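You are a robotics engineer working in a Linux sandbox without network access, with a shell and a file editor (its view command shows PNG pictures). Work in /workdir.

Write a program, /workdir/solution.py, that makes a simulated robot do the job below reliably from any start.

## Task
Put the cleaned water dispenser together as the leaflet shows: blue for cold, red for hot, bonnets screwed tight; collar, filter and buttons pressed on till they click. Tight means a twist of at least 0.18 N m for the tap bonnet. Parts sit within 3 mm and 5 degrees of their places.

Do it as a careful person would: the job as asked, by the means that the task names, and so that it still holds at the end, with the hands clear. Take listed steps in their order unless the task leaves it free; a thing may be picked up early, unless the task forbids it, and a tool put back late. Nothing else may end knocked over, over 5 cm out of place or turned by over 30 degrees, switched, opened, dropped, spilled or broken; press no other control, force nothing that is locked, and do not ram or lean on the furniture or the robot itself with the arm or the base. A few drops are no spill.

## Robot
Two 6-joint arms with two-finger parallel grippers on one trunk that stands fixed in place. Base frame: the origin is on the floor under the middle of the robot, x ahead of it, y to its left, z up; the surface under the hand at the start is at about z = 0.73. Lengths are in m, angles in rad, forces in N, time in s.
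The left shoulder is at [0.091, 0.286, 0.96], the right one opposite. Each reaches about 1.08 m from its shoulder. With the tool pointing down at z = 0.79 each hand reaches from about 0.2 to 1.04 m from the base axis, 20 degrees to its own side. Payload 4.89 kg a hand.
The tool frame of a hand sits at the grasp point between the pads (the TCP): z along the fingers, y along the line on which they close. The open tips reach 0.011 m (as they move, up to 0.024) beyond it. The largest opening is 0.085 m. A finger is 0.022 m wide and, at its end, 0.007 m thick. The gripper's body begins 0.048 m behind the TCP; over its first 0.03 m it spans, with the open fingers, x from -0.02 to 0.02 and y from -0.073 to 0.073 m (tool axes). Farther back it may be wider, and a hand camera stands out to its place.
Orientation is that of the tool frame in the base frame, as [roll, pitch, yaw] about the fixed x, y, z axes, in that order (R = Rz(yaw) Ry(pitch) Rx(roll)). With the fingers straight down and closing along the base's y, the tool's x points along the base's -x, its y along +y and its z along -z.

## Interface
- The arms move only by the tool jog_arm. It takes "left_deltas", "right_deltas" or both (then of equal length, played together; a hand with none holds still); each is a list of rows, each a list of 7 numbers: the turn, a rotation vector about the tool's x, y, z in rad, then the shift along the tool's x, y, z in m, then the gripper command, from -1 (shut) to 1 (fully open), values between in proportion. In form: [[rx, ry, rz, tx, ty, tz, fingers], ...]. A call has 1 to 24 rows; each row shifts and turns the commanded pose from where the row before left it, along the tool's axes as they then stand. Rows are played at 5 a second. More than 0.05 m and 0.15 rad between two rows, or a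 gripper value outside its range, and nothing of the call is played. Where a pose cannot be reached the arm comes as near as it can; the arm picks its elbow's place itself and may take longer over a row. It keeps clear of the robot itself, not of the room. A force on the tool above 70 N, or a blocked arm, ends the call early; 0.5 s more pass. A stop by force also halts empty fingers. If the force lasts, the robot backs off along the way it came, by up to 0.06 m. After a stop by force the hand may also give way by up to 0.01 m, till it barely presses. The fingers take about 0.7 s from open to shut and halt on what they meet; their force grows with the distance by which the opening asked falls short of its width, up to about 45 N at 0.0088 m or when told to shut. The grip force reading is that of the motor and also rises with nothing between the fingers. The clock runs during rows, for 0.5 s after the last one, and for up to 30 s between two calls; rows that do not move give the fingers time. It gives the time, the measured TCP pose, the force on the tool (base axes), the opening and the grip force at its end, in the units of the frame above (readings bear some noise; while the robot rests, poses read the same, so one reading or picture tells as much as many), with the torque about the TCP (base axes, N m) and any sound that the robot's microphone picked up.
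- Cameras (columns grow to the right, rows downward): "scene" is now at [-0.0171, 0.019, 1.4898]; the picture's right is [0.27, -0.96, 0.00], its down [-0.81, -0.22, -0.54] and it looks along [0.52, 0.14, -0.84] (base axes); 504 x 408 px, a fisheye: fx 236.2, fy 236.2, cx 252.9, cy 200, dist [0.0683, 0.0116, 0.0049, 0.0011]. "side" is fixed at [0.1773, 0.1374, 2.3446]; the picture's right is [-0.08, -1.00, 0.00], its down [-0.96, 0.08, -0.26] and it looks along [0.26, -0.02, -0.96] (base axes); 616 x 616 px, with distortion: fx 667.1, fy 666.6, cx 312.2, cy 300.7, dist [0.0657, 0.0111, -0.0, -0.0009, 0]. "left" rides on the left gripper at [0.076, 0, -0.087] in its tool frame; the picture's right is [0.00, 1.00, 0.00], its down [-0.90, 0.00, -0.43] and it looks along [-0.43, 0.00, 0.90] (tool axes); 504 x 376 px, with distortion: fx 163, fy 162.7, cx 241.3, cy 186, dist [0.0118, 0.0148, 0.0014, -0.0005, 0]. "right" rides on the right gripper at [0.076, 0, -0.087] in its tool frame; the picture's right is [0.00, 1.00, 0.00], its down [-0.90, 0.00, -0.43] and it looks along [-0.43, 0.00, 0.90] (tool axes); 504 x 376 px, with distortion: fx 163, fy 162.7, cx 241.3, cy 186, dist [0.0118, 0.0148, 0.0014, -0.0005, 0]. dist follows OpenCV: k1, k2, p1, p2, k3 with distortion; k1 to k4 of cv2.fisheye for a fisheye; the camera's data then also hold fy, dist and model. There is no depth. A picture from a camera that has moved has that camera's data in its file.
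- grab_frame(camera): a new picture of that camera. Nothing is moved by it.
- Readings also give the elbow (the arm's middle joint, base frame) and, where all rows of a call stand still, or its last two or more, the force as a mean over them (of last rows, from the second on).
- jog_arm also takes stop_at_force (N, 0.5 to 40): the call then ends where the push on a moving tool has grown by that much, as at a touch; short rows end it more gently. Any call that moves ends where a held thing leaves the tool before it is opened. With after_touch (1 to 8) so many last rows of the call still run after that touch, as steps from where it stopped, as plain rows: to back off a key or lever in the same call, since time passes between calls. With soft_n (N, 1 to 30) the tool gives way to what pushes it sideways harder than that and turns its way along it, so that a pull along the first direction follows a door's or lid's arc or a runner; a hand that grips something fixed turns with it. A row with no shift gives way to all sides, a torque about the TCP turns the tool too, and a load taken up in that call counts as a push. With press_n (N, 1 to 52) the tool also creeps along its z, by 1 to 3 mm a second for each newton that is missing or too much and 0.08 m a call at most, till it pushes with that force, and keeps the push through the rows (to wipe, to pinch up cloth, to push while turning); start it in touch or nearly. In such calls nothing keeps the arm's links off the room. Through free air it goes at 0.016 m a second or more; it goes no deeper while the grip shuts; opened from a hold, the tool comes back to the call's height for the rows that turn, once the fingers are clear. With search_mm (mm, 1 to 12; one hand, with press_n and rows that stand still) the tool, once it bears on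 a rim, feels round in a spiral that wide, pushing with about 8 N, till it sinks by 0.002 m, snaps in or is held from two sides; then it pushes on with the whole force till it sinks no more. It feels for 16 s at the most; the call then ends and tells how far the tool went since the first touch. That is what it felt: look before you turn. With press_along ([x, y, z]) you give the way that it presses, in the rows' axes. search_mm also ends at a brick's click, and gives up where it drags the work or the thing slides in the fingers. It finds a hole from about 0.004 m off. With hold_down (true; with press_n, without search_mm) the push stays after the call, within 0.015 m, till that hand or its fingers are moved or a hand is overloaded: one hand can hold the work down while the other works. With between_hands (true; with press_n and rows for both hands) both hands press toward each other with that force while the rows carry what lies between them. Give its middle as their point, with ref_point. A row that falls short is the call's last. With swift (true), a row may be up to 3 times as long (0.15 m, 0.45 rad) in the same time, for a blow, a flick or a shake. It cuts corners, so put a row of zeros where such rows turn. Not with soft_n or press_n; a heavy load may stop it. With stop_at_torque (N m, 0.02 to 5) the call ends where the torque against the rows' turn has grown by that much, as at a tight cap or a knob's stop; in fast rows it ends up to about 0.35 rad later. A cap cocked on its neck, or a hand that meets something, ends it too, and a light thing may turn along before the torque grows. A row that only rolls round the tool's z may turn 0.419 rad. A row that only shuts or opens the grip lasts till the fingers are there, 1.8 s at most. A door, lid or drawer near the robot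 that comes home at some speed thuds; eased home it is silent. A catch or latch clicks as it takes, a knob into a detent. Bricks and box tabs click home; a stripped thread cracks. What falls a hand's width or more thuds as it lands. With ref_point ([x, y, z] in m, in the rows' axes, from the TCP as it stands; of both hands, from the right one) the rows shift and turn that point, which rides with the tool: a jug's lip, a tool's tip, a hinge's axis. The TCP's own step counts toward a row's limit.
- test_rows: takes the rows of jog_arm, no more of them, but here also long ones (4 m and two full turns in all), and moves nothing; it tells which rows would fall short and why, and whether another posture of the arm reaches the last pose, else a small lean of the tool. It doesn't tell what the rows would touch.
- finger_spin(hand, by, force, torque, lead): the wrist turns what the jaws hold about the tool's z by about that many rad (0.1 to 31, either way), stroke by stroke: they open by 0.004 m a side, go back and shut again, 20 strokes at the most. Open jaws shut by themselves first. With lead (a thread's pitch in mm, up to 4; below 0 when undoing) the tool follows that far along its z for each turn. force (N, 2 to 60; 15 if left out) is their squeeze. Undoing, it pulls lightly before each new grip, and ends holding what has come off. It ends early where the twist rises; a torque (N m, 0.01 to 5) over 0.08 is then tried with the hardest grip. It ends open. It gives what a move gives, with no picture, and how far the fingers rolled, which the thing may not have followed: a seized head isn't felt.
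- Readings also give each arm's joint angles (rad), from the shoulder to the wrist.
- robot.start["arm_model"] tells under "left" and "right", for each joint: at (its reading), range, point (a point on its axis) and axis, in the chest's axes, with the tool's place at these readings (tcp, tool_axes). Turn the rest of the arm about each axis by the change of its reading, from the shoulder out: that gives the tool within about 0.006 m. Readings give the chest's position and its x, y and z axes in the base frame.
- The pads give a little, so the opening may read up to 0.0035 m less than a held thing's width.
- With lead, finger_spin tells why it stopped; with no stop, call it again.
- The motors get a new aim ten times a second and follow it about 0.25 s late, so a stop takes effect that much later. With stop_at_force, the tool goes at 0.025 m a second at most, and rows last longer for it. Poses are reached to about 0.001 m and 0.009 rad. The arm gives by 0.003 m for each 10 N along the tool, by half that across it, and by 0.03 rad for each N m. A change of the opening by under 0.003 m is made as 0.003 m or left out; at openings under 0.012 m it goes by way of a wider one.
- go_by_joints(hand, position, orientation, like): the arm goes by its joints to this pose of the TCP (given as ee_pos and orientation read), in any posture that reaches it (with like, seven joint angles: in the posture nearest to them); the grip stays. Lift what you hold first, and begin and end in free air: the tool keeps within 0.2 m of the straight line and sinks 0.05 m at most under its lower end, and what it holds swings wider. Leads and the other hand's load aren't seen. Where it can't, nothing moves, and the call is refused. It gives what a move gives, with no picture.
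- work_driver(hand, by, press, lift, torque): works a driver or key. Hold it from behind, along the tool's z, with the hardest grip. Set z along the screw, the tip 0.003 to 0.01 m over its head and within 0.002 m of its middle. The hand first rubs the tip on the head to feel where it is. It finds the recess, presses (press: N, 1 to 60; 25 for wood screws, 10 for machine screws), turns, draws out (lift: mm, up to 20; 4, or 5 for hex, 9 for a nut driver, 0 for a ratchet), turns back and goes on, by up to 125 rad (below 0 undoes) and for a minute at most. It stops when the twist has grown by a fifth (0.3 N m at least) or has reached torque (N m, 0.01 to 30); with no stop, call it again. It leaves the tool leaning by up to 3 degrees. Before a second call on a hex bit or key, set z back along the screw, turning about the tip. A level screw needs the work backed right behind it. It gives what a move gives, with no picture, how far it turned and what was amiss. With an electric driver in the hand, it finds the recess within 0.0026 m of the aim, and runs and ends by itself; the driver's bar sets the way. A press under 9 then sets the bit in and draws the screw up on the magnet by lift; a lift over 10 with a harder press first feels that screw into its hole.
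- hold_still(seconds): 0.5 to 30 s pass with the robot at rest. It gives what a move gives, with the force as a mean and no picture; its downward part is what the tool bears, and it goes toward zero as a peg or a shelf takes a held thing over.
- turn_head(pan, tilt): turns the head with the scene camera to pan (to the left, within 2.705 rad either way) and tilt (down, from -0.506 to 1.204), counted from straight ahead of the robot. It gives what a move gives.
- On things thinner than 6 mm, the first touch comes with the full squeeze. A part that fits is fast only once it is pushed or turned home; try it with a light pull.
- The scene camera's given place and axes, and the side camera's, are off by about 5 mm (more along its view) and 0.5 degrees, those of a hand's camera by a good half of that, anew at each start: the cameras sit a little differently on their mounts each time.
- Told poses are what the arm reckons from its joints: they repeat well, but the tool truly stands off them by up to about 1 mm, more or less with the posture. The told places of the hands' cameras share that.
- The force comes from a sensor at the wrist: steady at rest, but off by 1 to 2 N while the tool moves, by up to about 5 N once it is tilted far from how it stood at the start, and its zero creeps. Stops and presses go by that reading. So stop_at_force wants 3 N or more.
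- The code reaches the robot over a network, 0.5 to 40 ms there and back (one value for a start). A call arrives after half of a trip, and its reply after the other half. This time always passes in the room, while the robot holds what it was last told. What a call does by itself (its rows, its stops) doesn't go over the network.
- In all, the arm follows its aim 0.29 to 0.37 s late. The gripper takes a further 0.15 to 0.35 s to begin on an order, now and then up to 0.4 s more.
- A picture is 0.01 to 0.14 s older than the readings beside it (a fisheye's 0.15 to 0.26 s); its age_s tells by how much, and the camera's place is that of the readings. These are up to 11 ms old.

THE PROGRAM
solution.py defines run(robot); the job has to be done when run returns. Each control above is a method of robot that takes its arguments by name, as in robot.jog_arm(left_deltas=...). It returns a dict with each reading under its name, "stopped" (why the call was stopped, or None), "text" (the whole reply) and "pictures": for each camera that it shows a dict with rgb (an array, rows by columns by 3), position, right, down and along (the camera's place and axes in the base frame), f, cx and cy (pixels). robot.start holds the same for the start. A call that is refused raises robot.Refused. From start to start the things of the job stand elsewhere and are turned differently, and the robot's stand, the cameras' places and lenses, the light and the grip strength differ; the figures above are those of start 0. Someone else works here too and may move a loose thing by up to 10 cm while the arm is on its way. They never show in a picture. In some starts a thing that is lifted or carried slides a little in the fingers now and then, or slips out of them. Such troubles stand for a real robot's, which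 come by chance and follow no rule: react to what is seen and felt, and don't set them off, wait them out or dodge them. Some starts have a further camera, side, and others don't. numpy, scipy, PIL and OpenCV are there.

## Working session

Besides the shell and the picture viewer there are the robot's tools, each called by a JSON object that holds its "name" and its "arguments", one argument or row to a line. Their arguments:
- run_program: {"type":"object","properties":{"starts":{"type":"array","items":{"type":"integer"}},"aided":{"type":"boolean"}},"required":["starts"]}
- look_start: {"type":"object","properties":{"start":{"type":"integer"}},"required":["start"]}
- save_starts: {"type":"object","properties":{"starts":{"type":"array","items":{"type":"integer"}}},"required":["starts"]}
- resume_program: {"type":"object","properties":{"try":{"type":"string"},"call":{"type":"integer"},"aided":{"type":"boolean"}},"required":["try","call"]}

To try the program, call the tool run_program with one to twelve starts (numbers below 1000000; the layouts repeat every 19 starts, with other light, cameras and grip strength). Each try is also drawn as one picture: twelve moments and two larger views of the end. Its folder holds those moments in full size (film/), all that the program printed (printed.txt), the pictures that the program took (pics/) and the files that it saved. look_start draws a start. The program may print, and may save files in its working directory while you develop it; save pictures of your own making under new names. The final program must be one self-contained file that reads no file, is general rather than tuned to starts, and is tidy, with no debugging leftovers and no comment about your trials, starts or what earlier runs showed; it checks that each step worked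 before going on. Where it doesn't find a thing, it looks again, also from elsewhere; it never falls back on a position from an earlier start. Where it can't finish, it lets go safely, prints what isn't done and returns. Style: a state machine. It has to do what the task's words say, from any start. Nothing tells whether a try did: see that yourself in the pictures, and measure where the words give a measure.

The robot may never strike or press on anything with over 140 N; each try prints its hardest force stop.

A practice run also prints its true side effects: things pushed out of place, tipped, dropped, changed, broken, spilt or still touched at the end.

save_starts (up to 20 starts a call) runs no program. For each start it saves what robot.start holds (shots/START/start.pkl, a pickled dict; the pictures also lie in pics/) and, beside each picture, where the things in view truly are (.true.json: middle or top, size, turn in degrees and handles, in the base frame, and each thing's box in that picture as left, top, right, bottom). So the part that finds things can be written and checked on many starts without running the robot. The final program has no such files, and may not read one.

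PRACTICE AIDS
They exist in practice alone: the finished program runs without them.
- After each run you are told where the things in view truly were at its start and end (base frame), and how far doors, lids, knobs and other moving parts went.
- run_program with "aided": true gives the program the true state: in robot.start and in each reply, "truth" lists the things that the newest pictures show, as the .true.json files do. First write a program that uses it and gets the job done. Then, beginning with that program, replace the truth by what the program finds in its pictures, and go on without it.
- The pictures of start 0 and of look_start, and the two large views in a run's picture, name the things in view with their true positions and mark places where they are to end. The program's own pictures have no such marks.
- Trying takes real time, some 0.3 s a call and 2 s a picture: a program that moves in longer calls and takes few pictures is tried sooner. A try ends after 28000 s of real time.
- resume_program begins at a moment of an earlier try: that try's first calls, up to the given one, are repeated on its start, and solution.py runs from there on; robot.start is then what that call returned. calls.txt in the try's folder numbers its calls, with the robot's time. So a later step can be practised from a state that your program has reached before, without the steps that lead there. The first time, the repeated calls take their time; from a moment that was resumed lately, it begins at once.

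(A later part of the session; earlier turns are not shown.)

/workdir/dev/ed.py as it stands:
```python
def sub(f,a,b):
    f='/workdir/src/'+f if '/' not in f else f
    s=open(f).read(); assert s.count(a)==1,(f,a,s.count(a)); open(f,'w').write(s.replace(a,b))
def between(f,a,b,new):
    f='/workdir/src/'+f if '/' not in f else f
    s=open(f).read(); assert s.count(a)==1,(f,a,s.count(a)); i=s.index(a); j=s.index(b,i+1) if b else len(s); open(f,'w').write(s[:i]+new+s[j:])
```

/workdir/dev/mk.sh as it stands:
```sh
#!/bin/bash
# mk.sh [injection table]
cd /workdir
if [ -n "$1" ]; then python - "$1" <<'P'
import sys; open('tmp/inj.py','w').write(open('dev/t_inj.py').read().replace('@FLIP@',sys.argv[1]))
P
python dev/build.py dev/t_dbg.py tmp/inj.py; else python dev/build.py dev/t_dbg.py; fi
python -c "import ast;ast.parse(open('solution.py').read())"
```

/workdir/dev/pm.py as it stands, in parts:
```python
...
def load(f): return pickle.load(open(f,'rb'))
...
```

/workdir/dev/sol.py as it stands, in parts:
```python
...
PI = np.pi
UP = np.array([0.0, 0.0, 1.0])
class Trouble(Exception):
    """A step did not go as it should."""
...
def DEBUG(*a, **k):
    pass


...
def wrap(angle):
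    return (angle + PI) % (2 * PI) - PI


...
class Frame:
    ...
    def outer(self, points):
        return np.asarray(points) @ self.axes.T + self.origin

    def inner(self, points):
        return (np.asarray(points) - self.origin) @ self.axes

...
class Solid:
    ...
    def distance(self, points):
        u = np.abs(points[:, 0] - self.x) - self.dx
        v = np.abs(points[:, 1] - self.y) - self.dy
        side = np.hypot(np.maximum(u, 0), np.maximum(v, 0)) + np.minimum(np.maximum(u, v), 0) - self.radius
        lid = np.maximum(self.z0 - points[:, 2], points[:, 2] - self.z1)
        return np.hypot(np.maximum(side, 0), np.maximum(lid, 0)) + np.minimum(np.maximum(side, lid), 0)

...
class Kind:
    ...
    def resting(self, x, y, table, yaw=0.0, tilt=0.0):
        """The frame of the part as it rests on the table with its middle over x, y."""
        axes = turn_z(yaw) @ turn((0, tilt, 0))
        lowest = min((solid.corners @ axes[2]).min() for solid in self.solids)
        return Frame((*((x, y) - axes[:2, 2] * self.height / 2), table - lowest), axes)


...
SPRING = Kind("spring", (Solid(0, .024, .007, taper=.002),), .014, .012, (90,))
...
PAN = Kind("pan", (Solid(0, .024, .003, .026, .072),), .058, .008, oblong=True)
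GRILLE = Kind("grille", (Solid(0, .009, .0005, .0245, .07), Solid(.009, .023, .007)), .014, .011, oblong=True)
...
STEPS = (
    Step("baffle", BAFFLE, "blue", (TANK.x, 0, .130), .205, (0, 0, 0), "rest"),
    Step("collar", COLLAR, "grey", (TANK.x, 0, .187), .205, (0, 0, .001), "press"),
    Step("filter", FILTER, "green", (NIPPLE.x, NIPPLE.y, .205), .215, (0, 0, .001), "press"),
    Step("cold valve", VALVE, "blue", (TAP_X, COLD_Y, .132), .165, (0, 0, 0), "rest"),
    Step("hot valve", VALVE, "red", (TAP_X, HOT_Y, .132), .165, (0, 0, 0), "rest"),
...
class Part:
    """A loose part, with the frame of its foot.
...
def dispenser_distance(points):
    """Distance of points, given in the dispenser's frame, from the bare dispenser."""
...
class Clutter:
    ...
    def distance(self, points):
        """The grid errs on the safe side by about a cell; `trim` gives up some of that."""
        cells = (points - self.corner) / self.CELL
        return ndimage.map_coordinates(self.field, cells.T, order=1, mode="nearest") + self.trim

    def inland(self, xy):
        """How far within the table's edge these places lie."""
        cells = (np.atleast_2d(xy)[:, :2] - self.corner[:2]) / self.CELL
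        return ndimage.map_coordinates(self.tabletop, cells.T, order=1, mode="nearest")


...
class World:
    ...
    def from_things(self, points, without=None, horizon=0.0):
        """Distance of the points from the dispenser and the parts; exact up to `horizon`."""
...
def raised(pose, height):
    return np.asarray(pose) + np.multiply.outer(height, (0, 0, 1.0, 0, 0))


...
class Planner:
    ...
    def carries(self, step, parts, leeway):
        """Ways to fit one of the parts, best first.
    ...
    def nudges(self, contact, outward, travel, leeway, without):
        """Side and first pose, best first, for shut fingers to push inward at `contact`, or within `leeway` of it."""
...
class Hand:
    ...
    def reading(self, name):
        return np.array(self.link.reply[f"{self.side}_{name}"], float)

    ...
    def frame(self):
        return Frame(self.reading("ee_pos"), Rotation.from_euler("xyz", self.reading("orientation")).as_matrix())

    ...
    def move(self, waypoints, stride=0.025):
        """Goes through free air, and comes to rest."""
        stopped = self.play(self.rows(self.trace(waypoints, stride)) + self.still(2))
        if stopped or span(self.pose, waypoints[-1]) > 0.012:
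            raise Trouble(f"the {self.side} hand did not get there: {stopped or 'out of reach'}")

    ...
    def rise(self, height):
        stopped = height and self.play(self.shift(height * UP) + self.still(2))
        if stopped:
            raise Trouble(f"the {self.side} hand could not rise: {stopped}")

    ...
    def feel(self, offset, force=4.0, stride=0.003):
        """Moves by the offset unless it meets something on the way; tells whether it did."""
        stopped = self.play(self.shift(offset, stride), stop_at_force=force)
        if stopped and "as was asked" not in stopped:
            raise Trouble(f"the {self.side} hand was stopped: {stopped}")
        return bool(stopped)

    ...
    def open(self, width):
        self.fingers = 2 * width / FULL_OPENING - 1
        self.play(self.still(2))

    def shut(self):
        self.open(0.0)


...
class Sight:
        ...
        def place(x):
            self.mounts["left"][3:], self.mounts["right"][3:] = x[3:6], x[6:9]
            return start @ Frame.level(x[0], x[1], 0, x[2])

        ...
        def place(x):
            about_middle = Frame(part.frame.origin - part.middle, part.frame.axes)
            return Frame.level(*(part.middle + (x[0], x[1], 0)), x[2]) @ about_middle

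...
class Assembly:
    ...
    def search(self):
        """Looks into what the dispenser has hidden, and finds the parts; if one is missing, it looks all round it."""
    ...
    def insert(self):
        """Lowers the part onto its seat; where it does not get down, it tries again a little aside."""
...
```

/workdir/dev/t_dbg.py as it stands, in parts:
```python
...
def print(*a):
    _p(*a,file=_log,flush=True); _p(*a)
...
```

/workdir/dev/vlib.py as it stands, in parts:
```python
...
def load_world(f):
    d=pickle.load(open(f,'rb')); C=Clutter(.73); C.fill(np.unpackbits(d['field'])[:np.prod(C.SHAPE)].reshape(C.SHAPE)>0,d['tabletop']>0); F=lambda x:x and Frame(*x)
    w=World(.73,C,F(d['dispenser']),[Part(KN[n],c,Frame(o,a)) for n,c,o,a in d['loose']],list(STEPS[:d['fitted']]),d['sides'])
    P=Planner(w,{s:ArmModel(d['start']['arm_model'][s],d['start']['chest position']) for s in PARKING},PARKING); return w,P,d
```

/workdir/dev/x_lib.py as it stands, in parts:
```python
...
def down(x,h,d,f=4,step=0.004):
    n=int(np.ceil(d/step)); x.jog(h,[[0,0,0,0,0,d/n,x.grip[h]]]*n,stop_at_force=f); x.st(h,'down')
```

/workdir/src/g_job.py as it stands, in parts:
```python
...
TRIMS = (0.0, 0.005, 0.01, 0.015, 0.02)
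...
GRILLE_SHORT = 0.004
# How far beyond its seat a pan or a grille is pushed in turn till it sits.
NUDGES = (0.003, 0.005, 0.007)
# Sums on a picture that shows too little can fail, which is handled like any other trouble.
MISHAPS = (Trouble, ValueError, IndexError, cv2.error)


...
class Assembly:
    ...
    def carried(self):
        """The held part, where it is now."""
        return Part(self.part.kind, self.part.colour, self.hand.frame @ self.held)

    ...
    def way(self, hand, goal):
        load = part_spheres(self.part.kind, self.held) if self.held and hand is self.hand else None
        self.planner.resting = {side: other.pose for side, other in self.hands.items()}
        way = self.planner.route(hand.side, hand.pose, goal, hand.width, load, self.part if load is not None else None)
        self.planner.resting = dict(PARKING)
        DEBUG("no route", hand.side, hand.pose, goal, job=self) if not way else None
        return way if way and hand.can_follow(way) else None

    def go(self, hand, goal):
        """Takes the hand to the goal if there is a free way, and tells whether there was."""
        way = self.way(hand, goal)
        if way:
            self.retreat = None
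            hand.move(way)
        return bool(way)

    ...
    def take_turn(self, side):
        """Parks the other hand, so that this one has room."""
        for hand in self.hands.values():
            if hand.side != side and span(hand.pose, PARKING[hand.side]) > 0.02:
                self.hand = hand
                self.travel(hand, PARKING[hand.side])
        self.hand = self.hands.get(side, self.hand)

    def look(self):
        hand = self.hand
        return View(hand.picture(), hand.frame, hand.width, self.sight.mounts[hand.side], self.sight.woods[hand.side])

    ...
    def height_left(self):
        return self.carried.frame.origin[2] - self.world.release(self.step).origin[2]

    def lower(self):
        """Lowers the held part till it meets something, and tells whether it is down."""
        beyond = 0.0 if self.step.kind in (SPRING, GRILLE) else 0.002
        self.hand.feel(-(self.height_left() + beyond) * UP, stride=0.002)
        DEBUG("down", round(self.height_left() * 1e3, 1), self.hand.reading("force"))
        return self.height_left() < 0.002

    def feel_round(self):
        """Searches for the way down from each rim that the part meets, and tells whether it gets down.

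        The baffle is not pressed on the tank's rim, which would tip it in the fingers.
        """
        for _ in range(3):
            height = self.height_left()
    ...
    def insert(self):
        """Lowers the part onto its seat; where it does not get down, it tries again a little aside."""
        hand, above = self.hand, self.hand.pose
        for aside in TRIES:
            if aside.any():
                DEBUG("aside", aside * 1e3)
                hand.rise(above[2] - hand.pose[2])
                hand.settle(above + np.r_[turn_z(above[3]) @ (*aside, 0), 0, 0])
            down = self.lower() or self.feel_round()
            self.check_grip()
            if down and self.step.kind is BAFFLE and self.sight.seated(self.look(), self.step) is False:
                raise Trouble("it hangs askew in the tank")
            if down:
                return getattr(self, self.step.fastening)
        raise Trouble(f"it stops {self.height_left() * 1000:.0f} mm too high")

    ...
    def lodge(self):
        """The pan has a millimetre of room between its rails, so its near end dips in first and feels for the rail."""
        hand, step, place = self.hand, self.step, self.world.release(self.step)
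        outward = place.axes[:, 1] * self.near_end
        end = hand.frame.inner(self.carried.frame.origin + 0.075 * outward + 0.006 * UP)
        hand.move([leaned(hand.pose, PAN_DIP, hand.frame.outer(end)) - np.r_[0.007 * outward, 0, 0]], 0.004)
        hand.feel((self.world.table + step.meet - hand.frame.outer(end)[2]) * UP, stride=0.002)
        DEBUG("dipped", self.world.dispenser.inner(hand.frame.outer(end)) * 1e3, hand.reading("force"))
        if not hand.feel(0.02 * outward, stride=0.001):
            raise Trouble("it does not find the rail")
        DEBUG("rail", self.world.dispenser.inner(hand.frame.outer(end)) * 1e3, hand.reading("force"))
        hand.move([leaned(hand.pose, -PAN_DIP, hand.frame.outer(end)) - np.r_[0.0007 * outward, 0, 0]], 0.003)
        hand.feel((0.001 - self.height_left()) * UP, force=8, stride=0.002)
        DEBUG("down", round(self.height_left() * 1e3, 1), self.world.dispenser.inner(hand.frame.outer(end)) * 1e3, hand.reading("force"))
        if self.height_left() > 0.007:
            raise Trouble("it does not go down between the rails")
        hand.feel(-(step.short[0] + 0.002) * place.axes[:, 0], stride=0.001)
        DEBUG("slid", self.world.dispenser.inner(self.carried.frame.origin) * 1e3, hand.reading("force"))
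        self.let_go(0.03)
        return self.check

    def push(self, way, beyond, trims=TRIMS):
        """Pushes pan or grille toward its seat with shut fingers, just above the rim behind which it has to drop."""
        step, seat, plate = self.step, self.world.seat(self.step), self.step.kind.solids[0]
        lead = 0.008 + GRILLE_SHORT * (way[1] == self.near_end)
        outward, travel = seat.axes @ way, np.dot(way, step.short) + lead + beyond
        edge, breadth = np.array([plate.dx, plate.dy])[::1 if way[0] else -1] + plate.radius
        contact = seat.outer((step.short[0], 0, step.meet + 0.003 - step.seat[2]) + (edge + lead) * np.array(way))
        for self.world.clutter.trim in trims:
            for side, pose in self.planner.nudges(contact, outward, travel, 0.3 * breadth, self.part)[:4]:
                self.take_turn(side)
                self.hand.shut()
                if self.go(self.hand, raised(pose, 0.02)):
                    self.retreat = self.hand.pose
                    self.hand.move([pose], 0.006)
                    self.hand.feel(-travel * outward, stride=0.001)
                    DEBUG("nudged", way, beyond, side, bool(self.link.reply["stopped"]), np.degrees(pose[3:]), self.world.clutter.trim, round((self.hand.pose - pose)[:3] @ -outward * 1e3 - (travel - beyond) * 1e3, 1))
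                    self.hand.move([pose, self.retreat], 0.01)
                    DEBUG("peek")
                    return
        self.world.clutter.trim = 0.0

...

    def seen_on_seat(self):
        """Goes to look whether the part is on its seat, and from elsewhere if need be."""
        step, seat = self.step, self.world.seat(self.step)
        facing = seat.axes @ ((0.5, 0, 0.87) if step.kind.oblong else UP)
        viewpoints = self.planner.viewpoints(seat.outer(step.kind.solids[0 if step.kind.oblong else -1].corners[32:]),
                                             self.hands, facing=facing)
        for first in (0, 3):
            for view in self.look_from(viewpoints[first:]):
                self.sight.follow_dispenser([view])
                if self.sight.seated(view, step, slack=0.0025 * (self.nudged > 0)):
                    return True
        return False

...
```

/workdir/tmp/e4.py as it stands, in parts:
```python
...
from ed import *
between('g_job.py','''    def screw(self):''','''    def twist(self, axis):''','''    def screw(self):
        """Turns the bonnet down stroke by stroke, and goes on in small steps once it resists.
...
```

```bash
cd /workdir && cat > tmp/pn.py <<'E'
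import glob,re,numpy as np
np.set_printoptions(precision=1,suppress=True)
E=[]
for f in sorted(glob.glob('logs/*.txt')):
    lab=None;T=None
    for l in open(f):
        m=re.match(r'^([a-z ]+) t \d+ cpu',l)
        if m: lab=m[1];T=None
        m=re.search(r'DONE \[([^\]]*)\]',l)
        if m: T=np.array(m[1].split(),float)
        m=re.search(r'seated \[([^\]]*)\] (\d+) ([\d.]+)\s*$',l)
        if m and lab=='drip pan' and T is not None:
            v=np.array(m[1].split(),float); E.append((T[0],v[0],float(m[3])))
            if abs(v[0])>1.7 or abs(v[0]-T[0])>1.5: print(f[5:-4],'true',T,'seen',v,m[2],m[3])
E=np.array(E); d=E[:,1]-E[:,0]; print(len(E),d.mean(),d.std(),np.sort(d).round(1))
E
python tmp/pn.py; grep -h "   slid" logs/*.txt | cut -c1-80 | tail -30
```

```text
025_start114 true [-1.  2.  0.] seen [ 2.4 -0.4  0. ] 121 0.98
025_start114 true [-1.  2.  0.] seen [2.9 0.1 0. ] 120 0.98
025_start114 true [-1.  1.  0.] seen [ 2.6 -0.8  0. ] 121 0.98
025_start114 true [-1.  1.  0.] seen [2.7 0.1 0. ] 121 0.98
025_start114 true [-1.  2.  0.] seen [ 2.9 -0.5  0. ] 121 0.98
025_start114 true [-1.  2.  0.] seen [3.  0.4 0. ] 120 0.98
025_start114 true [-1.  2.  0.] seen [ 2.7 -0.3  0. ] 121 0.98
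025_start114 true [-1.  2.  0.] seen [3.1 0.4 0. ] 120 0.98
025_start114 true [-1.  2.  0.] seen [ 2.5 -0.3  0. ] 77 0.99
025_start114 true [-1.  2.  0.] seen [2.7 0.3 0. ] 77 1.0
025_start114 true [-1.  2.  0.] seen [ 2.4 -0.6  0. ] 78 1.0
025_start114 true [-1.  2.  0.] seen [2.4 0.4 0. ] 77 1.0
025_start114 true [-1.  2.  0.] seen [ 2.3 -0.4  0. ] 77 1.0
025_start114 true [-1.  2.  0.] seen [2.6 0.1 0. ] 77 1.0
025_start114 true [-1.  2.  0.] seen [ 2.4 -0.4  0. ] 77 1.0
025_start114 true [-1.  2.  0.] seen [2.6 0.3 0. ] 77 1.0
025_start114 true [-1.  2.  0.] seen [ 2.2 -0.5  0. ] 78 0.99
025_start114 true [-1.  2.  0.] seen [2.6 0.  0. ] 77 1.0
025_start114 true [-1.  2.  0.] seen [ 1.8 -0.5  0. ] 77 0.99
025_start123 true [-1.   0.7  0. ] seen [ 2.7 -0.7  0. ] 119 0.91
025_start123 true [-1.   0.7  0. ] seen [ 2.9 -0.1  0. ] 119 0.89
025_start123 true [-1.   0.7  0. ] seen [ 2.7 -0.5  0. ] 119 0.92
025_start123 true [-1.   0.7  0. ] seen [2.7 0.3 0. ] 120 0.95
025_start123 true [-1.   1.7  0. ] seen [ 2.8 -0.3  0. ] 121 0.93
025_start123 true [-1.   1.7  0. ] seen [2.8 0.4 0. ] 119 0.9
025_start123 true [-1.   0.7  0. ] seen [ 2.4 -0.2  0. ] 121 0.84
025_start123 true [-1.   0.7  0. ] seen [2.6 0.4 0. ] 119 0.95
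025_start123 true [-1.   0.7  0. ] seen [2.3 0.1 0. ] 76 0.99
025_start123 true [-1.   0.7  0. ] seen [2.7 0.3 0. ] 77 0.94
025_start123 true [-1.   0.7  0. ] seen [1.7 0.3 0. ] 76 0.99
026_start152 true [-1. -0.  0.] seen [ 1.8 -0.8  0. ] 120 0.97
026_start158 true [-1. -1.  0.] seen [-2.2  1.3  0. ] 81 0.94
026_start158 true [-1. -1.  0.] seen [-2.6  0.9  0. ] 77 1.0
026_start158 true [-1. -0.  0.] seen [-2.   1.7  0. ] 81 0.95
026_start160 true [ 1. -1.  0.] seen [ 3.8 -1.1  0. ] 118 0.78
026_start160 true [ 1. -1.  0.] seen [ 3.9 -0.3  0. ] 117 0.7
026_start160 true [-1. -0.  0.] seen [ 2.7 -0.9  0. ] 118 0.98
026_start161 true [-1. -0.  0.] seen [ 2.4 -0.3  0. ] 119 0.96
026_start161 true [-1. -0.  0.] seen [2.7 0.5 0. ] 117 0.97
026_start161 true [-1. -1.  0.] seen [ 2.4 -1.4  0. ] 119 0.93
027_start164 true [-1. -0.  0.] seen [-1.8  2.2  0. ] 78 1.0
027_start171 true [-1. -0.  0.] seen [0.9 1.5 0. ] 120 0.96
027_start174 true [-1.  1.  0.] seen [-2.3  1.4  0. ] 60 0.97
029_start158 true [-1. -0.  0.] seen [-1.8  1.6  0. ] 115 0.99
029_start159 true [ 0. -0.  0.] seen [-1.8 -2.1  0. ] 102 0.98
038_start179 true [-1. -1.  0.] seen [2.9 3.2 0. ] 129 0.91
038_start179 true [-1. -1.  0.] seen [2.6 1.9 0. ] 129 0.66
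038_start179 true [-1. -1.  0.] seen [2.7 3.5 0. ] 130 0.95
040_start199 true [-1.  1.  0.] seen [1.5 3.5 0. ] 121 0.97
85 1.511764705882353 2.0079495988932345 [-1.8 -1.6 -1.3 -1.2 -1.2 -1.  -1.  -1.  -0.8 -0.8 -0.8 -0.8 -0.8 -0.7
 -0.6 -0.6 -0.6 -0.5 -0.5 -0.5 -0.5 -0.5 -0.5 -0.5 -0.4 -0.4 -0.4 -0.3
 -0.3 -0.3 -0.1 -0.1 -0.1 -0.1  0.2  0.3  0.4  0.4  0.5  0.6  0.8  1.2
  1.3  1.9  2.5  2.7  2.8  2.8  2.8  2.9  3.2  3.3  3.3  3.4  3.4  3.4
  3.4  3.4  3.4  3.4  3.5  3.6  3.6  3.6  3.6  3.6  3.6  3.7  3.7  3.7
  3.7  3.7  3.7  3.7  3.7  3.7  3.7  3.8  3.8  3.9  3.9  3.9  3.9  4.
  4.1]
   slid [145.5   3.6   5. ] [-0.4  0.5  1.2]
   slid [144.8   0.    4.7] [-0.7 -0.8  2.8]
   slid [144.5  -3.5   4.8] [ 0.3 -0.9 -0.9]
   slid [144.1   0.2   4.9] [-0.6  1.3 -3.2]
   slid [143.4   3.9   5.4] [-1.1  0.5 -1.5]
   slid [144.    0.4   4.1] [-2.5 -0.5  2.4]
   slid [144.3   0.8   5.1] [-4.3  0.3  0.1]
   slid [143.9   0.6   5.3] [-1.7 -0.8 -1.7]
   slid [143.8  -0.5   4.9] [-5.3 -2.6  0.1]
   slid [144.3   2.3   4.7] [-0.4 -0.5  0.1]
   slid [144.6   4.4   5.4] [-4.2  0.6 -1.2]
   slid [146.3   0.5   5.2] [-2.7 -1.5 -2.5]
   slid [144.8   4.8   4.4] [-2.1  0.2 -2.2]
   slid [143.7   2.4   5.1] [ 4.9 -0.6 -1.9]
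   slid [144.4   3.6   5.3] [ 2.6  0.7 -0.5]
   slid [144.7   0.1   5.4] [ 2.1 -0.3 -1.1]
   slid [143.9  -1.1   5.3] [-1.4 -0.4  1.6]
   slid [144.1  -2.7   4.4] [-2.3  0.1  0.7]
   slid [144.9   4.3   4.3] [ 0.8 -0.3 -0.2]
   slid [143.5  -0.5   5.2] [-1.9  0.   0.6]
   slid [143.5   2.4   4.4] [-2.3  0.7 -1.8]
   slid [143.5  -1.3   5.1] [ 4.5  0.3 -2.5]
   slid [144.6   0.4   5.4] [ 1.3 -0.4 -0.5]
   slid [145.8   0.    4.8] [-2.4  2.4 -1.5]
   slid [143.7   2.4   4.8] [-0.9 -0.4 -1.6]
   slid [144.1  -6.9   5.1] [ 1.2 -0.8 -1.2]
   slid [144.7   2.    4.9] [ 1.3  1.2 -1.2]
   slid [145.3   1.3   5.4] [-2.2 -0.4  1.5]
   slid [143.9  -0.5   5.3] [-2.1  1.6  0.1]
   slid [144.6  -1.    5.7] [-1.1 -0.4  0.6]
```

```bash
cd /workdir && cat src/c_arm.py; ls runs/040_start203 | grep world; grep -n "hot button" -A4 logs/040_start203.txt | cut -c1-200 | tail -50
```

```text
# ------------------------------------------------------------------------------------------------
# Model of the arms
# ------------------------------------------------------------------------------------------------
# A pose is [x, y, z, yaw, lean]: the jaws always close along a level line, and the tool leans about
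# that line. With yaw 0 the camera is on the robot's side; a positive lean turns the camera upward.

FULL_OPENING = 0.085
PAD_HALF_WIDTH = 0.011
CAMERA = (0.076, 0.0, -0.087)


def tool_axes(poses):
    poses = np.asarray(poses)
    cy, sy, cl, sl = np.cos(poses[..., 3]), np.sin(poses[..., 3]), np.cos(poses[..., 4]), np.sin(poses[..., 4])
    return np.stack([np.stack([-cl * cy, -cl * sy, sl], -1), np.stack([-sy, cy, 0 * cy], -1),
                     np.stack([-sl * cy, -sl * sy, -cl], -1)], -1)


def tool_frame(pose):
    return Frame(pose[:3], tool_axes(pose))


def raised(pose, height):
    return np.asarray(pose) + np.multiply.outer(height, (0, 0, 1.0, 0, 0))


def leaned(pose, angle, pivot):
    """The pose, leaning further by this angle about a point."""
    further = pose + (0, 0, 0, 0, angle * np.sign(pose[4]))
    further[:3] = pivot - tool_axes(further) @ tool_frame(pose).inner(pivot)
    return further


def following(pose, moved):
    """The pose, shifted and turned on the table along with a thing that has been `moved`."""
    return np.r_[moved.outer(pose[:3]), pose[3] + moved.yaw, pose[4]]


def tip_depth(opening):
    """How far the fingertips reach beyond the TCP."""
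    return np.sqrt(.0575 ** 2 - (opening / 2 - .0057) ** 2) - .033


def chain(a, b, count):
    return np.linspace(np.asarray(a, float), np.asarray(b, float), count)


@functools.lru_cache(maxsize=64)
def hand_spheres(opening):
    """Rows of x, y, z, radius, slack in the tool frame. The pads' slack lets them come closer to things."""
    pad, tip = opening / 2, tip_depth(opening)
    joint = np.array([pad + .0075, tip - .0445])
    knuckle = joint + (.018, -.0065)
    swing = 0.57 - np.arcsin((pad - .0057) / .0575)
    crank = np.array([.0306 + .0318 * np.cos(swing), -.0835 + .0318 * np.sin(swing)])
    links = ((chain((pad + .0005, tip), (pad + .007, tip), 2), (-.011, .011), 0.0, .003),
             (chain((pad + .004, tip - .004), (pad + .004, tip - .036), 5), (-.007, 0, .007), .004, .003),
             (chain((pad + .007, tip - .018), knuckle, 5), (-.007, .007), .0055, .001),
             (chain(knuckle, crank, 7)[1:], (-.0075, .0075), .006, 0.0),
             (chain(crank, (.0306, -.0835), 3)[1:], (-.008, .008), .008, 0.0),
             (chain(joint, (.0132, -.0775), 5)[:-1], (-.0135, .0135), .006, 0.0))
    fingers = [(x, side * y, z, radius, slack) for line, across, radius, slack in links
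               for y, z in line for x in across for side in (-1, 1)]
    body = [(0, y, -.068, .021) for y in (-.022, 0, .022)] + [(0, y, -.10, .033) for y in (-.012, .012)]
    body += [(0, 0, -.125, .042), (0, 0, -.16, .046), (0, 0, -.20, .048), (0, 0, -.235, .05), (0, 0, -.265, .05),
             (.082, -.006, -.10, .024), (.082, .006, -.10, .024), (.055, 0, -.115, .017),
             (-.043, -.005, -.098, .02), (-.043, .005, -.098, .02), (-.043, 0, -.112, .022)]
    return np.array(fingers + [(*sphere, 0.0) for sphere in body])


def part_spheres(kind, frame):
    """Spheres round a part whose foot has this frame."""
    spheres = []
    for solid in kind.solids:
        radius = min(solid.radius + solid.dx, max((solid.z1 - solid.z0) / 2, .005))
        rims = solid.corners[32::2] if solid.radius + solid.dy > 2 * radius else np.zeros((1, 3))
        rims = rims - np.sign(rims) * radius * 0.7
        for z in np.arange(solid.z0, solid.z1, 1.5 * radius) + min(radius, (solid.z1 - solid.z0) / 2):
            for share in (1.0, 0.4) if solid.dy else (1.0,):
                spheres += [(*frame.outer((x, y * share, min(z, solid.z1))), radius * 1.2, 0.0) for x, y, _ in rims]
    return np.array(spheres)


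class ArmModel:
    """Inverse kinematics and the room that the links take, for the posture with the elbow up."""

    def __init__(self, model, chest):
        points, tcp = np.array(model["point"]), np.array(model["tcp"])
        self.base = np.array(chest) + points[0]
        self.inward = -np.sign(self.base[1])
        across = np.array(model["axis"][1])
        along = [p - across * (p @ across) for p in points - points[0]]
        self.upper, self.fore = length(along[3]), length(along[4] - along[3])
        self.offset = (points[5] - points[0]) @ across
        self.link = abs((points[6] - points[5]) @ model["axis"][5])
        self.tool = abs((tcp - points[5]) @ model["axis"][6])

    def solve(self, poses):
        """Joint angles and places for each pose, and its `ease`: the least room to a limit, in rad."""
        axes = tool_axes(poses)
        wrist = poses[:, :3] - self.tool * axes[:, :, 2]
        to = wrist - self.base
        radial = np.sqrt(np.maximum(to[:, 0] ** 2 + to[:, 1] ** 2 - self.offset ** 2, 1e-6))
        heading = np.arctan2(to[:, 1], to[:, 0]) - np.arctan2(self.offset, radial)
        ahead = np.stack([np.cos(heading), np.sin(heading), 0 * heading], -1)
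        across = np.cross(UP, ahead)
        link = np.cross(axes[:, :, 2], across)
        square = length(link)
        link /= np.maximum(square, 1e-6)[:, None]
        link_ahead = np.sum(link * ahead, -1)
        r, h = radial - self.link * link_ahead, to[:, 2] - self.link * link[:, 2]
        cosine = (r * r + h * h - self.upper ** 2 - self.fore ** 2) / (2 * self.upper * self.fore)
        bend = np.arccos(np.clip(cosine, -1, 1))
        rise = np.arctan2(r, h) - np.arctan2(self.fore * np.sin(bend), self.upper + self.fore * np.cos(bend))
        nod = rise + bend - np.arctan2(-link[:, 2], link_ahead)
        roll = np.arctan2(np.sum(link * axes[:, :, 1], -1), -np.sum(link * axes[:, :, 0], -1))
        ease = np.min([bend - 0.2, 2.6 - bend, 3.0 - np.abs(roll), square - 0.3, nod - 0.1, 3.3 - nod,
                       1.3 - np.abs(heading), 4 * (radial - 0.2)], axis=0)
        elbow = self.base + self.upper * (np.sin(rise)[:, None] * ahead + np.cos(rise)[:, None] * UP)
        return dict(ease=ease, bend=bend, yaw=heading - roll, elbow=elbow, wrist=wrist, link=link,
                    inward=self.inward * across)

    def unwound(self, poses):
        """The same poses, with the yaw that lies within the range of the last joint."""
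        poses = np.array(poses, float)
        flat = poses.reshape(-1, 5)
        yaw = self.solve(flat)["yaw"]
        flat[:, 3] = yaw + wrap(flat[:, 3] - yaw)
        return poses

    def link_spheres(self, joints):
        """Centres (poses, spheres, 3) and radii of spheres round the links."""
        inward, elbow, wrist, link = (joints[name] for name in ("inward", "elbow", "wrist", "link"))
        knee = wrist - self.link * link
        pieces = ((self.base + .138 * inward, elbow + .138 * inward, 9, .056),
                  (elbow + .15 * inward, elbow, 4, .066),
                  (elbow, knee - .127 * inward, 11, .047),
                  (knee - .145 * inward, knee, 5, .05),
                  (knee - .015 * link, wrist + .015 * link, 4, .05))
        return (np.concatenate([chain(a, b, count) for a, b, count, _ in pieces]).swapaxes(0, 1),
                np.concatenate([np.full(count, radius) for _, _, count, radius in pieces]))
world_018_search.pk
world_050_recover.pk
world_062_search.pk
world_065_recover.pk
world_077_search.pk
world_120_recover.pk
world_132_search.pk
world_142_recover.pk
world_154_search.pk
world_157_choose.pk
world_160_recover.pk
world_172_recover.pk
world_172_search.pk
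world_184_recover.pk
world_184_search.pk
world_196_recover.pk
world_196_search.pk
world_208_recover.pk
world_208_search.pk
world_220_recover.pk
world_220_search.pk
world_232_recover.pk
world_232_search.pk
world_244_search.pk
197:hot button t 1556 cpu 56 left cost 0.8 lean 10 10 
198-   follow [-0.5  2.2  0. ] 26 0.88 err [-1.1  0.5 -0.2] 
199-   socket 0.94 0.05
200-   follow [-0.4 -0.1  0. ] 33 0.97 err [-0.7  0.3 -0.1] 
201-   held true-believed (tool) [ 0.7 -0.4  0.1] tilt 0 true off seat (D) 
202:hot button: it slipped out of the fingers
203-   in carry call 566 pic 142 at t 1577 D [ 87.6 160.5 277.8] w 0.0 ['heard: thud']
204-   dispenser [ 0.7 -0.3  0. ] 0.01 791 0.67
205-SEARCHED t 1643 views 12 parts 3 D err None ['pan 0.89', 'gri 0.78', 'but90 0.71'] {'left': array([-0.7,  2.8, -0.8,  3.5,  3.2, -5.6]), 'right': array([-0.5,  2.3, -4.8, -3.2, -1. , -4.1])} [arra
206:hot button t 1664 cpu 61 left cost 3.3 lean -30 60 SPOT button [90.1 27.5] tilt 90 -> [60. 30.] tilt 0 w 24
207-   follow [-0.2  2.   0. ] 30 1.0 err [-2.4  0.7  1.4] 90
208-   socket 0.79 0.01
209-   follow [ 1.3 -0.2  0. ] 33 1.0 err [-3.5  0.8  2.1] 90
210-   held true-believed (tool) [ 3.5 -1.1 -2.1] tilt 90 true off seat (D) 
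211:hot button t 1699 cpu 62 left cost 0.8 lean 10 10 
212-   follow [ 0.9 -0.2  0. ] 27 1.0 err [-0.5  0.5 -0.1] 
213-   socket 0.94 0.09
214-   follow [-0.5 -0.1  0. ] 33 0.94 err [-0.1  0.3 -0. ] 
215-   held true-believed (tool) [ 0.1 -0.5  0. ] tilt 0 true off seat (D) 
216:hot button: it slipped out of the fingers
217-   in carry call 615 pic 160 at t 1718 D [-35.1 172.8 306.9] w 0.0 ['heard: thud']
218-   dispenser [ 0.3 -0.4  0. ] 0.03 894 0.76
219-SEARCHED t 1784 views 12 parts 3 D err None ['pan 0.87', 'gri 0.71', 'but 0.33'] {'left': array([-0.7,  2.8, -0.8,  3.5,  3.2, -5.6]), 'right': array([-0.5,  2.3, -4.8, -3.2, -1. , -4.1])} [array(
220:hot button: no way to take the part
221-   in choose call 636 pic 172 at t 1784 D [-306.1 -160.8  390.1] w 0.0853 ['heard: thud']
222-   dispenser [-0.1 -0.1  0. ] 0.03 848 0.73
223-SEARCHED t 1854 views 12 parts 3 D err None ['pan 0.87', 'gri 0.76', 'but 0.35'] {'left': array([-0.7,  2.8, -0.8,  3.5,  3.2, -5.6]), 'right': array([-0.5,  2.3, -4.8, -3.2, -1. , -4.1])} [array(
224:hot button: no way to take the part
225-   in choose call 655 pic 184 at t 1854 D [-376.6   79.4  389.6] w 0.0853 ['heard: thud']
226-   dispenser [-0.  -0.4  0. ] -0.01 826 0.7
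227-SEARCHED t 1921 views 12 parts 3 D err None ['pan 0.88', 'gri 0.74', 'but 0.33'] {'left': array([-0.7,  2.8, -0.8,  3.5,  3.2, -5.6]), 'right': array([-0.5,  2.3, -4.8, -3.2, -1. , -4.1])} [array(
228:hot button: no way to take the part
229-   in choose call 675 pic 196 at t 1921 D [-336.3 -231.5  390.7] w 0.0853 ['heard: thud']
230-   dispenser [ 0.1 -0.1  0. ] 0.02 903 0.77
231-SEARCHED t 1988 views 12 parts 3 D err [1.9 0.5 0. ] ['pan 0.86', 'gri 0.70', 'but 0.38'] {'left': array([-0.7,  2.8, -0.8,  3.5,  3.2, -5.6]), 'right': array([-0.5,  2.3, -4.8, -3.2, -1. , -4.1])
232:hot button: no way to take the part
233-   in choose call 695 pic 208 at t 1988 D [-306.9   60.   389.6] w 0.0853 ['heard: thud']
234-   dispenser [-0. -0.  0.] 0.01 845 0.75
235-SEARCHED t 2060 views 12 parts 3 D err None ['pan 0.88', 'gri 0.81', 'but 0.38'] {'left': array([-0.7,  2.8, -0.8,  3.5,  3.2, -5.6]), 'right': array([-0.5,  2.3, -4.8, -3.2, -1. , -4.1])} [array(
236:hot button: no way to take the part
237-   in choose call 714 pic 220 at t 2060 D [-377.1 -178.6  390.1] w 0.0853 ['heard: thud']
238-   dispenser [-0.2 -0.3  0. ] 0.01 821 0.72
239-SEARCHED t 2127 views 12 parts 3 D err None ['pan 0.89', 'gri 0.75', 'but 0.42'] {'left': array([-0.7,  2.8, -0.8,  3.5,  3.2, -5.6]), 'right': array([-0.5,  2.3, -4.8, -3.2, -1. , -4.1])} [array(
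240:hot button: no way to take the part
241-   in choose call 734 pic 232 at t 2127 D [-337.   129.3  390.9] w 0.0853 ['heard: thud']
242-   dispenser [0.2 0.  0. ] 0.01 909 0.79
243-SEARCHED t 2193 views 12 parts 3 D err None ['pan 0.86', 'gri 0.73', 'but 0.35'] {'left': array([-0.7,  2.8, -0.8,  3.5,  3.2, -5.6]), 'right': array([-0.5,  2.3, -4.8, -3.2, -1. , -4.1])} [array(
244:hot button: no way to take the part
245:Not done: hot button, drip pan, grille
```

```bash
cd /workdir && cat dev/build.py; cat dev/final.py | head -40; ls runs/*/world_0[12]*_search.pk | awk -F/ '{print $2}' | uniq | tr '\n' ' '
cat > dev/mc.py <<'E'
import sys; sys.path.insert(0,'/workdir/dev')
from vlib import *
import re,collections
def worlds():
    out={}
    for f in sorted(glob.glob('/workdir/runs/*/world_0[12]*_search.pk')):
        n=int(re.findall(r'start(\d+)',f)[0])
        if n<1000 and len(pickle.load(open(f,'rb'))['loose'])==13: out[n%19]=f
    return out
def cases(count,seed=0,far=.10,steps=range(2,11)):
    rng=np.random.default_rng(seed); W=worlds(); keys=sorted(W)
    for i in range(count):
        lay=keys[i%len(keys)]; w,P,d=load_world(W[lay]); k=int(rng.choice(list(steps)))
        for s in STEPS[:k+1]: w.loose.remove(next(p for p in w.loose if p.kind is s.kind and p.colour==s.colour))
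        w.fitted=list(STEPS[:k]); s=STEPS[k]
        touching=rng.random()<.3
        while True:
            xy=w.dispenser.outer((rng.uniform(-.25,.3),rng.uniform(-.25,.25),0))[:2]
            tilt=np.radians(rng.choice([0,*s.kind.tilts,*s.kind.tilts,*s.kind.tilts]))
            fr=s.kind.resting(*xy,.73,rng.uniform(-PI,PI),tilt); pts=fr.outer(np.vstack([so.corners for so in s.kind.solids]))
            gap=dispenser_distance(w.dispenser.inner(pts)).min()
            if 0<gap<(.003 if touching else far) and w.from_things(pts,horizon=.01).min()>0 and w.clutter.distance(pts).min()>0 and w.clutter.inland(xy)[0]>.02: break
        part=Part(s.kind,s.colour,fr,foot_known=True); w.loose.append(part)
        yield i,lay,w,P,s,part,gap
def regular(w,P,s,part):
    for trim in (0,.01,.02):
        w.clutter.trim=trim
        for plan,p in itertools.islice(P.carries(s,[part],3.5),1): return trim
    return None
if __name__=='__main__':
    res=[]
    for i,lay,w,P,s,part,gap in cases(int(sys.argv[1]),int(sys.argv[2])):
        t=time.time(); r=regular(w,P,s,part); res.append((i,gap,r is not None))
        if r is None: print(i,'lay',lay,s.label,'tilt',round(np.degrees(part.frame.tilt)),'gap',round(gap*1e3),'at',(w.dispenser.inner(part.middle)[:2]*1e3).round(),'yaw',round(np.degrees(wrap(part.frame.yaw-w.dispenser.yaw))),f'{time.time()-t:.0f}s',flush=True)
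    pickle.dump(res,open(f'/workdir/tmp/mc{sys.argv[2]}.pk','wb')); R=np.array(res)
    for a,b in ((0,.003),(.003,.02),(.02,.04),(.04,.07),(.07,.1)):
        m=(R[:,1]>=a)&(R[:,1]<b); print(a,b,m.sum(),R[m,2].mean().round(2))
E
sh dev/mk.sh; python dev/final.py; diff <(grep -v DEBUG dev/sol.py | wc -l) <(wc -l < solution.py); export OMP_NUM_THREADS=1 OPENBLAS_NUM_THREADS=1; (timeout 550 python dev/mc.py 76 0 > tmp/mc0.txt 2>&1 &) ; timeout 550 python dev/mc.py 76 1 > tmp/mc1.txt 2>&1; sleep 15; cat tmp/mc0.txt tmp/mc1.txt
```

```text
import glob,sys
parts=sorted(glob.glob('/workdir/src/*.py'))
src=''.join(open(f).read() for f in parts)
extra=''.join(open(f).read() for f in sys.argv[1:])
open('/workdir/solution.py','w').write(src+('\n\n'+extra if extra else ''))
open('/workdir/dev/sol.py','w').write(src)
import ast,glob
src=''.join(open(f).read() for f in sorted(glob.glob('/workdir/src/*.py')))
tree=ast.parse(src); drop=set()
def isdbg(v):
    return isinstance(v,ast.Call) and getattr(v.func,'id','')=='DEBUG' or isinstance(v,ast.IfExp) and isdbg(v.body)
for n in ast.walk(tree):
    if isinstance(n,ast.Expr) and isdbg(n.value): drop|=set(range(n.lineno,n.end_lineno+1))
    if isinstance(n,ast.FunctionDef) and n.name=='DEBUG': drop|=set(range(n.lineno-2,n.end_lineno+1))
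out=''.join(l for i,l in enumerate(src.splitlines(True),1) if i not in drop)
ast.parse(out); assert 'DEBUG' not in out
open('/workdir/solution.py','w').write(out); print(len(out.splitlines()),'lines')
026_start152 026_start153 026_start154 026_start155 026_start156 026_start157 026_start158 026_start159 026_start160 026_start161 026_start162 026_start163 027_start164 027_start165 027_start166 027_start167 027_start168 027_start169 027_start170 027_start171 027_start172 027_start173 027_start174 027_start175 029_start156 029_start158 029_start159 029_start165 029_start166 029_start173 029_start174 029_start175 038_start118 040_start199 040_start202 040_start203 040_start207 040_start210 2053 lines
1c1
< 2056
---
> 2053
1 lay 1 hot button tilt 90 gap 3 at [ -72. -111.] yaw 175 3s
2 lay 2 cold valve tilt 97 gap 2 at [-127.  -31.] yaw -161 3s
4 lay 4 cold spring tilt 90 gap 2 at [146. -97.] yaw 66 1s
9 lay 9 cold valve tilt 97 gap 42 at [-146.   25.] yaw 77 2s
12 lay 12 cold valve tilt 97 gap 1 at [-112.  -47.] yaw -106 2s
26 lay 7 cold button tilt 90 gap 3 at [-22. 110.] yaw 60 3s
32 lay 13 hot spring tilt 0 gap 0 at [ -3. 102.] yaw 111 2s
35 lay 16 filter tilt 90 gap 31 at [ 46. 140.] yaw -83 3s
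36 lay 17 cold valve tilt 0 gap 0 at [-104.   58.] yaw -83 3s
43 lay 5 cold button tilt 90 gap 3 at [197.  27.] yaw 8 2s
44 lay 6 cold button tilt 90 gap 24 at [102. 121.] yaw -121 3s
47 lay 9 cold valve tilt 97 gap 2 at [  88. -104.] yaw -149 3s
50 lay 12 hot button tilt 90 gap 2 at [   9. -111.] yaw -50 3s
51 lay 13 cold valve tilt 97 gap 41 at [237. 128.] yaw -141 1s
52 lay 14 hot spring tilt 90 gap 0 at [102.  94.] yaw -37 4s
58 lay 1 hot button tilt 90 gap 2 at [  42. -110.] yaw -123 3s
62 lay 5 filter tilt 90 gap 1 at [101.  99.] yaw 124 3s
64 lay 7 filter tilt 90 gap 2 at [ 12. 114.] yaw 118 3s
67 lay 10 hot valve tilt 97 gap 21 at [106. 122.] yaw 153 3s
72 lay 15 hot bonnet tilt 90 gap 22 at [-129. -105.] yaw 127 3s
0 0.003 28 0.5
0.003 0.02 4 1.0
0.02 0.04 13 0.69
0.04 0.07 21 0.9
0.07 0.1 10 1.0
5 lay 5 cold spring tilt 0 gap 4 at [ -33. -106.] yaw 167 2s
8 lay 8 hot button tilt 90 gap 3 at [117. -97.] yaw 125 3s
12 lay 12 cold button tilt 90 gap 2 at [ 83. 110.] yaw -132 3s
22 lay 3 cold spring tilt 90 gap 1 at [-106.  -88.] yaw 17 2s
30 lay 11 hot spring tilt 90 gap 1 at [ -10. -104.] yaw -17 3s
43 lay 5 hot spring tilt 0 gap 1 at [-103.   15.] yaw -95 2s
45 lay 7 cold spring tilt 90 gap 3 at [139.  97.] yaw -136 3s
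62 lay 5 cold valve tilt 97 gap 18 at [233. -26.] yaw -172 2s
70 lay 13 hot valve tilt 97 gap 2 at [171.  85.] yaw 170 1s
74 lay 17 hot valve tilt 97 gap 21 at [ -52. -129.] yaw -168 3s
0 0.003 21 0.67
0.003 0.02 10 0.8
0.02 0.04 13 0.92
0.04 0.07 16 1.0
0.07 0.1 16 1.0
```

```bash
cd /workdir && cat dev/ed.py && cat > tmp/e1.py <<'E'
import sys; sys.path.insert(0,'dev')
from ed import *
# pan: pushed home against its back stop
sub('g_job.py','''        hand.feel(-(step.short[0] + 0.002) * place.axes[:, 0], stride=0.001)
''','''        hand.feel(-(step.short[0] + 0.005) * place.axes[:, 0], force=PAN_PUSH, stride=0.0006)
''')
sub('g_job.py','''NUDGES = (0.003, 0.005, 0.007)
''','''NUDGES = (0.003, 0.005, 0.007)
# The pan may drag between its rails, so only this much force tells that it is at its back stop.
PAN_PUSH = 8
''')
between('g_job.py','    def push(self, way','    def seen_on_seat','''    def push(self, way, beyond, trims=TRIMS, force=4):
        """Pushes pan or grille toward its seat with shut fingers, just above the rim behind which it has to drop."""
        step, seat, plate = self.step, self.world.seat(self.step), self.step.kind.solids[0]
        lead = 0.008 + GRILLE_SHORT * (way[1] == self.near_end)
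        outward, travel = seat.axes @ way, np.dot(way, step.short) + lead + beyond
        edge, breadth = np.array([plate.dx, plate.dy])[::1 if way[0] else -1] + plate.radius
        contact = seat.outer((step.short[0], 0, step.meet + 0.003 - step.seat[2]) + (edge + lead) * np.array(way))
        for self.world.clutter.trim in trims:
            for side, pose in self.planner.nudges(contact, outward, travel, 0.3 * breadth, self.part)[:4]:
                if self.bring_fingertips(side, pose):
                    self.hand.feel(-travel * outward, force, stride=0.001)
                    DEBUG("nudged", way, beyond, side, bool(self.link.reply["stopped"]), np.degrees(pose[3:]), self.world.clutter.trim, round((self.hand.pose - pose)[:3] @ -outward * 1e3 - (travel - beyond) * 1e3, 1))
                    self.hand.move([pose, self.retreat], 0.01)
                    DEBUG("peek")
                    return
        self.world.clutter.trim = 0.0

    def nudge(self):
        """Pushes the part lengthwise, so that it drops in at the back, then to the middle, and then from the front."""
        beyond = NUDGES[self.nudged]
        self.nudged += 1
        self.push((0, self.near_end, 0), beyond)
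        self.push((0, -self.near_end, 0), beyond - NUDGES[0], TRIMS[:2])
        if self.step.kind is PAN:
            self.push((1, 0, 0), NUDGES[-1], force=PAN_PUSH)
        else:
            self.push((1, 0, 0), beyond + 0.001)
        return self.check

''')
sub('g_job.py','''    def look(self):
''','''    def bring_fingertips(self, side, pose):
        """Shuts this hand and lowers it to the pose if there is a free way, and tells whether there was."""
        self.take_turn(side)
        self.hand.shut()
        if not self.go(self.hand, raised(pose, 0.02)):
            return False
        self.retreat = self.hand.pose
        if self.hand.feel(pose[:3] - self.retreat[:3]):
            raise Trouble("the fingers met something")
        return True

    def look(self):
''')
# slides
sub('g_job.py','''        """Lowers the held part till it meets something, and tells whether it is down."""
        beyond = 0.0 if self.step.kind in (SPRING, GRILLE) else 0.002
        self.hand.feel(-(self.height_left() + beyond) * UP, stride=0.002)
        DEBUG("down", round(self.height_left() * 1e3, 1), self.hand.reading("force"))
        return self.height_left() < 0.002
''','''        """Lowers the held part till it meets something, and tells whether it is down.

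        If it seems to meet something above the highest rim, it must stick out further than when it was taken.
        """
        step = self.step
        beyond = 0.0 if step.kind in (SPRING, GRILLE) else 0.008 if step.fastening == "press" else 0.002
        self.hand.feel(-(self.height_left() + beyond) * UP, stride=0.002)
        DEBUG("down", round(self.height_left() * 1e3, 1), self.hand.reading("force"))
        if self.carried.frame.origin[2] > self.world.table + step.meet + 0.002 and not step.kind.oblong:
            raise Trouble("it has slid in the fingers")
        return self.height_left() < 0.002
''')
sub('g_job.py','''                hand.rise(above[2] - hand.pose[2])
''','''                hand.rise(above[2] + 0.007 - hand.pose[2])
''')
E
python tmp/e1.py; grep -h "   down" logs/02[6-9]*.txt logs/038*.txt | wc -l; python - <<'E'
import glob,re,collections
nom=dict(baffle=75,collar=17,filter=9,valve=33,spring=35,bonnet=31,button=8,grille=0,pan=99)
D=collections.defaultdict(list)
for f in sorted(glob.glob('/workdir/logs/*.txt')):
    for l in open(f):
        m=re.match(r'^([a-z ]+) t \d+ cpu',l)
        if m: lab=m[1].split()[-1]
        m=re.match(r'   down (-?[\d.]+)',l)
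        if m and float(m[1])>nom[lab]-1: D[lab].append((round(float(m[1])-nom[lab],1),f[-16:-4]))
for k,v in D.items():
    if k!='grille': print(k,sorted(v)[::-1][:14])
E
```

```text
def sub(f,a,b):
    f='/workdir/src/'+f if '/' not in f else f
    s=open(f).read(); assert s.count(a)==1,(f,a,s.count(a)); open(f,'w').write(s.replace(a,b))
def between(f,a,b,new):
    f='/workdir/src/'+f if '/' not in f else f
    s=open(f).read(); assert s.count(a)==1,(f,a,s.count(a)); i=s.index(a); j=s.index(b,i+1) if b else len(s); open(f,'w').write(s[:i]+new+s[j:])
530
button [(5.6, '040_start207'), (5.5, '040_start207'), (5.5, '040_start207'), (4.7, '040_start207'), (4.6, '040_start207'), (4.1, '040_start207'), (1.5, '025_start147'), (0.3, '027_start174'), (0.2, '027_start174'), (0.2, '025_start134'), (0.1, '026_start161'), (0.1, '026_start155'), (0.1, '026_start155'), (0.0, '026_start159')]
valve [(0.2, '038_start118'), (-0.1, '025_start118'), (-0.3, '038_start118'), (-0.7, '027_start168')]
spring [(0.1, '040_start203'), (0.1, '027_start165'), (0.1, '027_start165'), (0.1, '026_start155'), (0.0, '038_start118'), (0.0, '025_start136'), (-0.1, '040_start203'), (-0.1, '026_start160'), (-0.1, '026_start160'), (-0.1, '025_start136'), (-0.1, '025_start136'), (-0.1, '025_start118'), (-0.2, '038_start118'), (-0.2, '038_start118')]
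filter [(0.3, '038_start118'), (0.1, '025_start136'), (-0.3, '040_start203'), (-0.7, '026_start156'), (-0.8, '025_start134')]
bonnet [(8.7, '040_start199'), (8.5, '040_start199'), (7.9, '040_start199'), (7.3, '040_start199'), (7.3, '040_start199'), (6.3, '040_start199'), (6.2, '040_start199'), (6.0, '040_start199'), (4.5, '040_start199'), (-0.1, '025_start143'), (-0.1, '025_start143'), (-0.2, '025_start143'), (-0.2, '025_start143'), (-0.3, '025_start143')]
```

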